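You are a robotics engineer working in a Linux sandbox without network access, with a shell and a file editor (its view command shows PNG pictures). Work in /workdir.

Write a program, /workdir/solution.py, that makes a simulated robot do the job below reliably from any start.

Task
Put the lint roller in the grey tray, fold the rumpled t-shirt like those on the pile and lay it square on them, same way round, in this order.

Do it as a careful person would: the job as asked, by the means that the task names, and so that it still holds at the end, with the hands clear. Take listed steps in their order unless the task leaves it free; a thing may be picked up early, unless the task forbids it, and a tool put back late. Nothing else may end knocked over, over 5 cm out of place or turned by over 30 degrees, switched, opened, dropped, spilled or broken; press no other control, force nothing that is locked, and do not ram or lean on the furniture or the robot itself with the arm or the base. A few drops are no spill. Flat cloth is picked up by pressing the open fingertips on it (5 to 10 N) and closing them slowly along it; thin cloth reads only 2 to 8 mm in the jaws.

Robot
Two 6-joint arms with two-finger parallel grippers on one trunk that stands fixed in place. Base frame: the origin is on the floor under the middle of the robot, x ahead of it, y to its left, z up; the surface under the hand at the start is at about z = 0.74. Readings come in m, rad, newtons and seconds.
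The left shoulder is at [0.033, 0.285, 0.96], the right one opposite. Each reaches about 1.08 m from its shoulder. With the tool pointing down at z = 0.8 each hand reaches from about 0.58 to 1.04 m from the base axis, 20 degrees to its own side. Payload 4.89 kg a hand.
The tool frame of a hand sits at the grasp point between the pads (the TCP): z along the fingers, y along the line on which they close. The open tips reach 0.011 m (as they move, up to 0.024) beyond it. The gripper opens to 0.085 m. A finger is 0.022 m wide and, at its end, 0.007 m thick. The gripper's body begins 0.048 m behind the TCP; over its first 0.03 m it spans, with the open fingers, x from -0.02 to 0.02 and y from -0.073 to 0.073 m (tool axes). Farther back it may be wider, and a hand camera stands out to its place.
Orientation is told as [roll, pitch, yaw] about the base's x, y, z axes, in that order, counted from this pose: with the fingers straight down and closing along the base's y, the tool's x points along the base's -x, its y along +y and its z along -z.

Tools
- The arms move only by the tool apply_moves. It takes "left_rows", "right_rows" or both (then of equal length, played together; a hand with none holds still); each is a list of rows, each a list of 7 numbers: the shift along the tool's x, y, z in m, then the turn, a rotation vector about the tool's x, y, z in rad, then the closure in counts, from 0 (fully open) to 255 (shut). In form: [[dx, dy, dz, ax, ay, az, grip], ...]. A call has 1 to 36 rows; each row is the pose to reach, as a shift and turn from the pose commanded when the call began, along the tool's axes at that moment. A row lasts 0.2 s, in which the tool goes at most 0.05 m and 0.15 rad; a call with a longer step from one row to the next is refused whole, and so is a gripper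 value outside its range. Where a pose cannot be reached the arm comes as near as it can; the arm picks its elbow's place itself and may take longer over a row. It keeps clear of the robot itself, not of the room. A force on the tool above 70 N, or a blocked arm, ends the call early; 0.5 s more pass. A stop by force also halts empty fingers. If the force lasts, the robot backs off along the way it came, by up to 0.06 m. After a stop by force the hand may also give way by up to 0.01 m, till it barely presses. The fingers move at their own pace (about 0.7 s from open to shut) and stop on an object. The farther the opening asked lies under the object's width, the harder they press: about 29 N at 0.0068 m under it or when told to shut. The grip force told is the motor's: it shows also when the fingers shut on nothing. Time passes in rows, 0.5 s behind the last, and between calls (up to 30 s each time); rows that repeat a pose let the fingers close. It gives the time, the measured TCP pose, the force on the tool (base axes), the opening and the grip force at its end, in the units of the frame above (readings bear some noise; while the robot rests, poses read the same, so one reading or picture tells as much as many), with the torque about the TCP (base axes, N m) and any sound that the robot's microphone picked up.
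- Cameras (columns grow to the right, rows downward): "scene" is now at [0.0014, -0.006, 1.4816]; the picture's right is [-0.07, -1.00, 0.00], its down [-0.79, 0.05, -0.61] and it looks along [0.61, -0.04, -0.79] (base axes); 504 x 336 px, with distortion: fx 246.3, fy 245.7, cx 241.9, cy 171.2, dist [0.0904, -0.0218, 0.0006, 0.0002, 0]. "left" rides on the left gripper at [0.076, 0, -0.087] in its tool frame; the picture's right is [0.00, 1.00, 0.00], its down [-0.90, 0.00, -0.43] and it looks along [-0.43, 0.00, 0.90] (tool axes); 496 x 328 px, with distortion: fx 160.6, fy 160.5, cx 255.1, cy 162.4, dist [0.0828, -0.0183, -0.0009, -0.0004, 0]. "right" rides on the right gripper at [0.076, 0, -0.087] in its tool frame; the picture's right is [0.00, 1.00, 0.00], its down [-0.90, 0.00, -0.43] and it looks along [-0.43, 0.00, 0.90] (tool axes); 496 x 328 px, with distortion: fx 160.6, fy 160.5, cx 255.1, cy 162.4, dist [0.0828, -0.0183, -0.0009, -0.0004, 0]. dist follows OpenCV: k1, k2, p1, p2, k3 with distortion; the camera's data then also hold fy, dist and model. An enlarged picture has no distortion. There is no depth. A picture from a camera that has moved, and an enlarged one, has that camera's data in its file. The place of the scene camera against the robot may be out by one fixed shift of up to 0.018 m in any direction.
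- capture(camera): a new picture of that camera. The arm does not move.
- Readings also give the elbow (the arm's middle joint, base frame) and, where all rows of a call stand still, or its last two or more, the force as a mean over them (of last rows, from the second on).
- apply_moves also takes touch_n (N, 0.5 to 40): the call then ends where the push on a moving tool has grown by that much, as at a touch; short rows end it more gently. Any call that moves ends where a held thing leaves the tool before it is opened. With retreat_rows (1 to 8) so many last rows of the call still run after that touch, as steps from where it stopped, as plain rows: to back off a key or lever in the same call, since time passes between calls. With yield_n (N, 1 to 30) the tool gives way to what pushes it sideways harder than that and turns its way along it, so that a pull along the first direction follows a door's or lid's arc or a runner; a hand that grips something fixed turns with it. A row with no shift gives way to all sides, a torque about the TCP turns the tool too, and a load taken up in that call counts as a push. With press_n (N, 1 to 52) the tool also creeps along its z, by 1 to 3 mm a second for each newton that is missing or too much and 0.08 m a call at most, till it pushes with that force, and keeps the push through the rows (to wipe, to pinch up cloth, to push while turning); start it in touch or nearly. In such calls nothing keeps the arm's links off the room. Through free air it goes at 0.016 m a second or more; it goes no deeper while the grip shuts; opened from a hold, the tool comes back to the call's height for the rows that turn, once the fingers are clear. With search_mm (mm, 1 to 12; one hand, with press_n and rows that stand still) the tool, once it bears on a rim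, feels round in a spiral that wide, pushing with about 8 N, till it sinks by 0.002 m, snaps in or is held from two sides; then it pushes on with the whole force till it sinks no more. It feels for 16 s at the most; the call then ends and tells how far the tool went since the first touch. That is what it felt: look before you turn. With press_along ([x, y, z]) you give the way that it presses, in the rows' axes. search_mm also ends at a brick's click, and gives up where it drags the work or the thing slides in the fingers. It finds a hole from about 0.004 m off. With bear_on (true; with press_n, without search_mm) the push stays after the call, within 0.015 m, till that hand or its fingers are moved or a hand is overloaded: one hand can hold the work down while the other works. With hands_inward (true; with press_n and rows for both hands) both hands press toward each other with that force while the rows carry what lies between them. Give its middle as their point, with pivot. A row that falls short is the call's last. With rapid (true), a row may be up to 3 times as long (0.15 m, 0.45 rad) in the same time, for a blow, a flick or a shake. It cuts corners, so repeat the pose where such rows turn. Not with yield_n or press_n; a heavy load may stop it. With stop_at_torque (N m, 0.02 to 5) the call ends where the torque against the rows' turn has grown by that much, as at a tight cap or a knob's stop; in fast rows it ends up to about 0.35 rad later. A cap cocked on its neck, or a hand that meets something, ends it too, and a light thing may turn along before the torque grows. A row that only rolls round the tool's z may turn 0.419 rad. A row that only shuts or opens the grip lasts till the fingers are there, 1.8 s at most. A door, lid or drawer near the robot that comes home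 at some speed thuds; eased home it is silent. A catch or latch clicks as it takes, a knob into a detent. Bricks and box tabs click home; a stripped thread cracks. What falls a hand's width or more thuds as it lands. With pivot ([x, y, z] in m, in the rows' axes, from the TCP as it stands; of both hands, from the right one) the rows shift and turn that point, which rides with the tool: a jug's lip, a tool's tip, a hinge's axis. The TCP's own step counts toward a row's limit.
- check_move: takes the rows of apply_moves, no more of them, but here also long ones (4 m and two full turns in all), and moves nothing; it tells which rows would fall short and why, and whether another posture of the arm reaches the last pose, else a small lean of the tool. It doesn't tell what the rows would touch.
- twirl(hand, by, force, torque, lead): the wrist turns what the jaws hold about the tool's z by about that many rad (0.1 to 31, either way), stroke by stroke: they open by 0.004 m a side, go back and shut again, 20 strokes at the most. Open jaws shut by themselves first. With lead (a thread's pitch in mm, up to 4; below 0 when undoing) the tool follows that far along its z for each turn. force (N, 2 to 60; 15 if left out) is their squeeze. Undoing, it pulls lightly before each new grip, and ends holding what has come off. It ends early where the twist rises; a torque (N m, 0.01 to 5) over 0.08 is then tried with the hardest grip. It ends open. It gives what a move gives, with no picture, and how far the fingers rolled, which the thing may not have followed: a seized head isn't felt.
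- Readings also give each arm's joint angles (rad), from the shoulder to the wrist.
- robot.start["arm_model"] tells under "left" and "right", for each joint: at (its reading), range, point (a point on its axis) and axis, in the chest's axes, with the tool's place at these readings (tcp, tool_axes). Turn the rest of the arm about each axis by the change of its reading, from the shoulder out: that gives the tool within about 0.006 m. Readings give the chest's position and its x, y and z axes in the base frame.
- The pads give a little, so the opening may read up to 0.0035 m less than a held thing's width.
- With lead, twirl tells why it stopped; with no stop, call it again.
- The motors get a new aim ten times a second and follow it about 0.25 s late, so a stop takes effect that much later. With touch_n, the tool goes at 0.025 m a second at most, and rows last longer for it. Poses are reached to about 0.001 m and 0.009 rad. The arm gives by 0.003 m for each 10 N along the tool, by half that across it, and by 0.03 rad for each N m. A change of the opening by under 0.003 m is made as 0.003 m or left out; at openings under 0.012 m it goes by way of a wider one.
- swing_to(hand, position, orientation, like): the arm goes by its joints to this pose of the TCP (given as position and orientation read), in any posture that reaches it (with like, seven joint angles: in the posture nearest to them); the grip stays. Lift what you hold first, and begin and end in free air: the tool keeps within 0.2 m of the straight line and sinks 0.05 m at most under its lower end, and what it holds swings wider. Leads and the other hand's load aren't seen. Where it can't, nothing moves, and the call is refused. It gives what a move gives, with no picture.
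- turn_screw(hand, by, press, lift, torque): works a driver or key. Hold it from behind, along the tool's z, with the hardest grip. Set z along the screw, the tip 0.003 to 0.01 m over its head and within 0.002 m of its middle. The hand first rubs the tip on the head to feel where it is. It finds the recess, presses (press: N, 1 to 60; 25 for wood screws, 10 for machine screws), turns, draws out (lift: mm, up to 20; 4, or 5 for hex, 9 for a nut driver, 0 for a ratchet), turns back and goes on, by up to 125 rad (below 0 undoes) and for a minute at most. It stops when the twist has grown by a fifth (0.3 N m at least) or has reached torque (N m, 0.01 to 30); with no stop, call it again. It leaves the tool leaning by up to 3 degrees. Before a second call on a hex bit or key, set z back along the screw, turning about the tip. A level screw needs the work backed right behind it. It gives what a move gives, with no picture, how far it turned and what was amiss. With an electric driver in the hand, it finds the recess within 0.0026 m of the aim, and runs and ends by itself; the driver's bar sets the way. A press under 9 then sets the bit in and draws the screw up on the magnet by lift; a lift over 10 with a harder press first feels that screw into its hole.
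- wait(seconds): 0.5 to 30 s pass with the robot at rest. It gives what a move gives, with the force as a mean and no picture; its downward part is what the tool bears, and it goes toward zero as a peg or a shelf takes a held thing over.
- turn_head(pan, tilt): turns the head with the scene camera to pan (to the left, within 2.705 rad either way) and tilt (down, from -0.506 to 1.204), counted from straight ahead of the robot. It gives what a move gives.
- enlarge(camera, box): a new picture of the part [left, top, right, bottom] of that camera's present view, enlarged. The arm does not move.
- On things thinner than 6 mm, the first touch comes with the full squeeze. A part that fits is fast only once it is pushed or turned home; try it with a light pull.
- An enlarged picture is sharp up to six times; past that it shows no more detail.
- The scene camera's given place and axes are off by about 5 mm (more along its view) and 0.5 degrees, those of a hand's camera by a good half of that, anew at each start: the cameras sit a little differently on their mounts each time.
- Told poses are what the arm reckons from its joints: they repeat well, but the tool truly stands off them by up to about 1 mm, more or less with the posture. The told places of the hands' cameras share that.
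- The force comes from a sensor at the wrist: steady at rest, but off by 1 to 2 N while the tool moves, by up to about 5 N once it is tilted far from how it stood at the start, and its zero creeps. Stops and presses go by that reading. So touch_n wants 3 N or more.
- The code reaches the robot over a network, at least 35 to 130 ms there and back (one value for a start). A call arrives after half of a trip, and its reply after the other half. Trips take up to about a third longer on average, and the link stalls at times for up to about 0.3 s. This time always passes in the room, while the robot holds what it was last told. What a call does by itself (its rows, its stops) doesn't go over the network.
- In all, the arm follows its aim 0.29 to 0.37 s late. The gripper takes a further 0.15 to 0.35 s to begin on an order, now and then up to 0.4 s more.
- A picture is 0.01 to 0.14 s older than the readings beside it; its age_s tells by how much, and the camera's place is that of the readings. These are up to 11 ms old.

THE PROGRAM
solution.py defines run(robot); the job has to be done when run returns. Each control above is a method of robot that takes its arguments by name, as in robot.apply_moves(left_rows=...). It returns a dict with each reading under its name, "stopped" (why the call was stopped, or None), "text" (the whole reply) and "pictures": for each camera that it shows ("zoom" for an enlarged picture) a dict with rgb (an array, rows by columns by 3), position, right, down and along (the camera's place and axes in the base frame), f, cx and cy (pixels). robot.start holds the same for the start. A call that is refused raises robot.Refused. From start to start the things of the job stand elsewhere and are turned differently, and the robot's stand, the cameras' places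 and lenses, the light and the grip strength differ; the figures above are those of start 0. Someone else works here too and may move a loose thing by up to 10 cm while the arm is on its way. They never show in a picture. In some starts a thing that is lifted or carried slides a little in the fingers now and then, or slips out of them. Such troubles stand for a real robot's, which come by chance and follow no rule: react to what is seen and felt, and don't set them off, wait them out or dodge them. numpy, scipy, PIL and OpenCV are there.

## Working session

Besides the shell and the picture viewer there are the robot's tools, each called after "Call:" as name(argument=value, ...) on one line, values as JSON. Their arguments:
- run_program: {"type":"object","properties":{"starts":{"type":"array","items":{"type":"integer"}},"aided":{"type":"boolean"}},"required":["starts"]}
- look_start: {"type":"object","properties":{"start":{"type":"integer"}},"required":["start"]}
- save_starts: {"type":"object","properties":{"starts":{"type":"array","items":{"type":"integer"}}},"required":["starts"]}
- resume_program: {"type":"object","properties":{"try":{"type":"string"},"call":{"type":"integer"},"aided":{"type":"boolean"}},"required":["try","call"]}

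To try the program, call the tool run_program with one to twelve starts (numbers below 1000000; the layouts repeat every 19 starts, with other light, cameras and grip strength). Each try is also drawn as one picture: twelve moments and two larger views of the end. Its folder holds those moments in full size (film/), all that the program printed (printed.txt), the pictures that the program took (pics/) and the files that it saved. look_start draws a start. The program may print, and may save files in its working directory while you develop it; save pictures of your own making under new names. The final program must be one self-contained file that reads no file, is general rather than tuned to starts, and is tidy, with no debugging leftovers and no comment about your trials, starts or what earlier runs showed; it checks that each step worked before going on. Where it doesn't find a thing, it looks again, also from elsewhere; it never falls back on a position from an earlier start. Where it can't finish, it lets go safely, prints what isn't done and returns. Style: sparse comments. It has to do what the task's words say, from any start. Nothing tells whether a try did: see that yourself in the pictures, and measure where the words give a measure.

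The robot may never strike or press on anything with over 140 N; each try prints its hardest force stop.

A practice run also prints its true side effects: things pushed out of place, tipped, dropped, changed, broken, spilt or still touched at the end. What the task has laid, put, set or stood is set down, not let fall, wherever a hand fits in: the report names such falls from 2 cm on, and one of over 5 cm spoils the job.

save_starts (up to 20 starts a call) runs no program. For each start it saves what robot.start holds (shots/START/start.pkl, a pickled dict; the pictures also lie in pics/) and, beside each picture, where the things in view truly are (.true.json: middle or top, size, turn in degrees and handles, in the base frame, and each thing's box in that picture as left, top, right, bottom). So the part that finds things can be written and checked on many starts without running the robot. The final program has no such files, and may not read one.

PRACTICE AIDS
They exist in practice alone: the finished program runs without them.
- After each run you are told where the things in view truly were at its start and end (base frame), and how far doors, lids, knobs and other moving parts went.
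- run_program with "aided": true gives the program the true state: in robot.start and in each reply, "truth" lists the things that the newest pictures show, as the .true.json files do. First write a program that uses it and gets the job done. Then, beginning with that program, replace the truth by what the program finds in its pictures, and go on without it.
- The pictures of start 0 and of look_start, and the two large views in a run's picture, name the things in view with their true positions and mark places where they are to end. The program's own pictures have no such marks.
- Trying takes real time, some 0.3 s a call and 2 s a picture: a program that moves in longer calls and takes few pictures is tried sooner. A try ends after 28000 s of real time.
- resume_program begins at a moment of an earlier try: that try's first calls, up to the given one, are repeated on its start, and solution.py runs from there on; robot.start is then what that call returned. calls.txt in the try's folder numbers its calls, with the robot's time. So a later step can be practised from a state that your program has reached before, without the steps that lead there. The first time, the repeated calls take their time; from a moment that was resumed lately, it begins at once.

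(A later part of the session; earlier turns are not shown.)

View /tmp/ends.png

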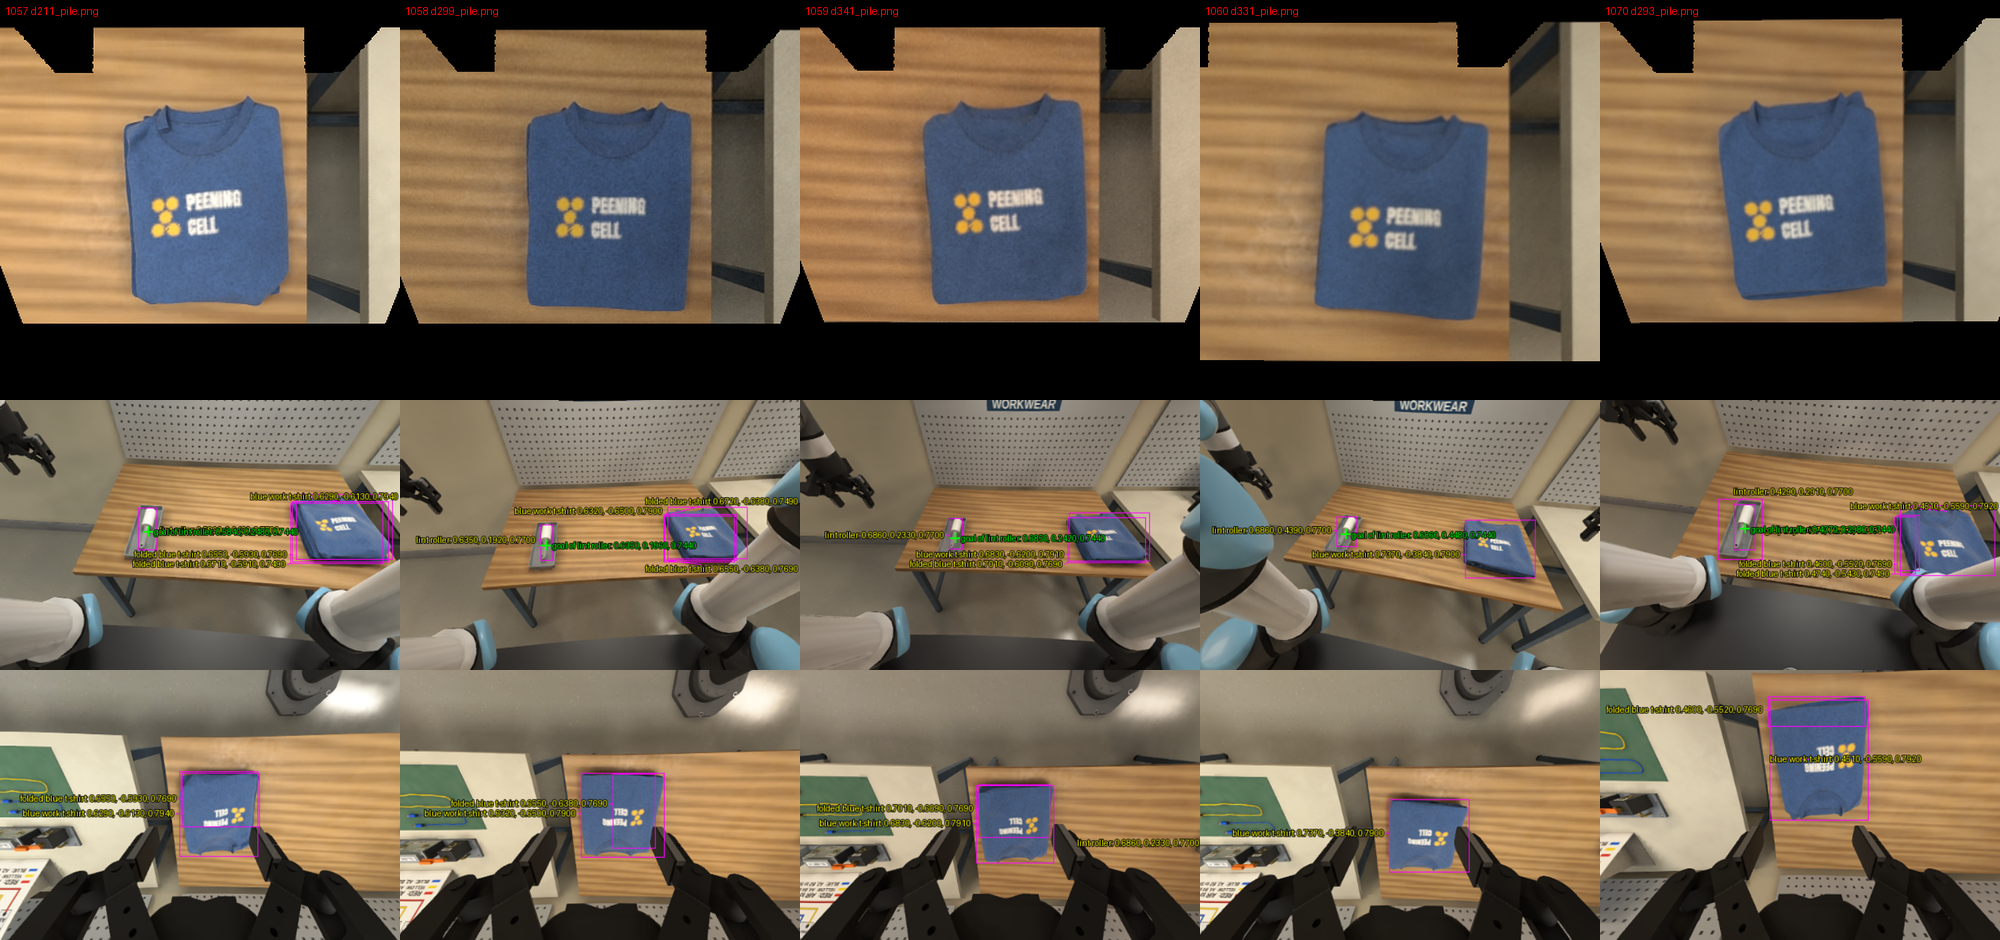

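View /tmp/z.png

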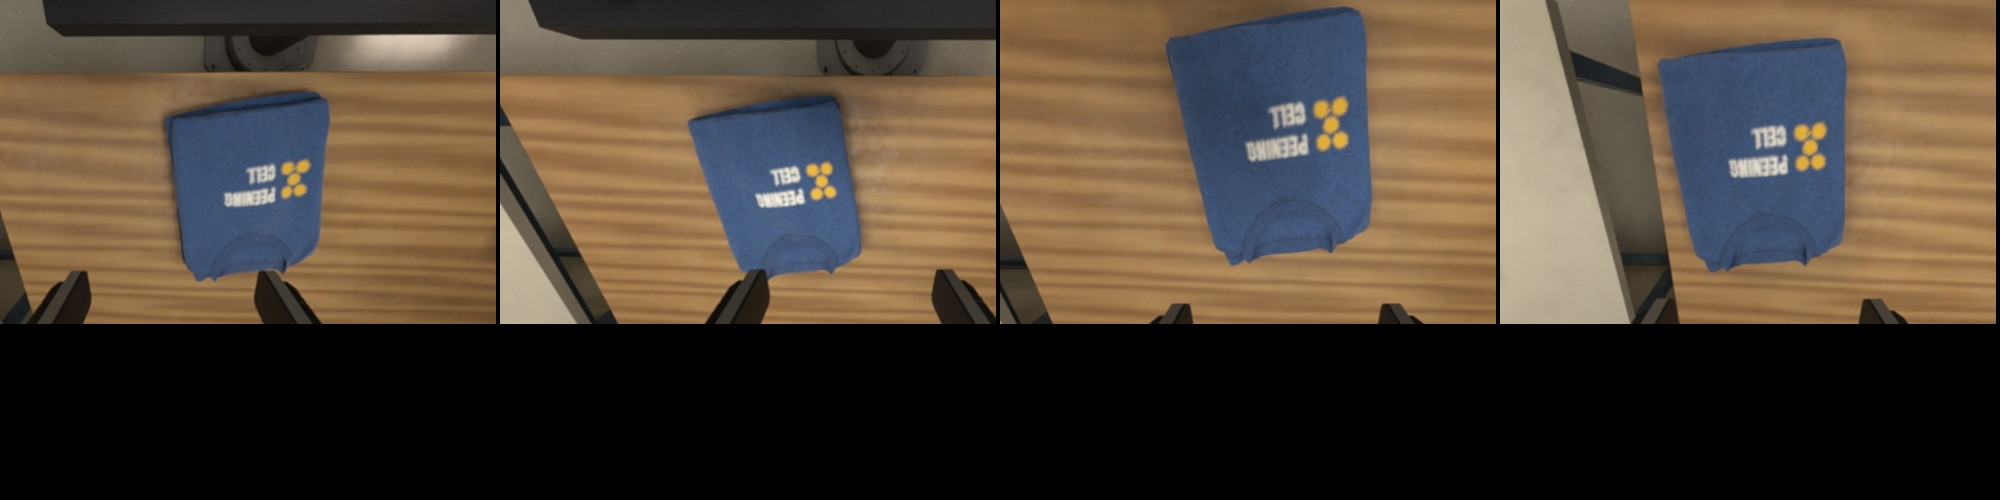

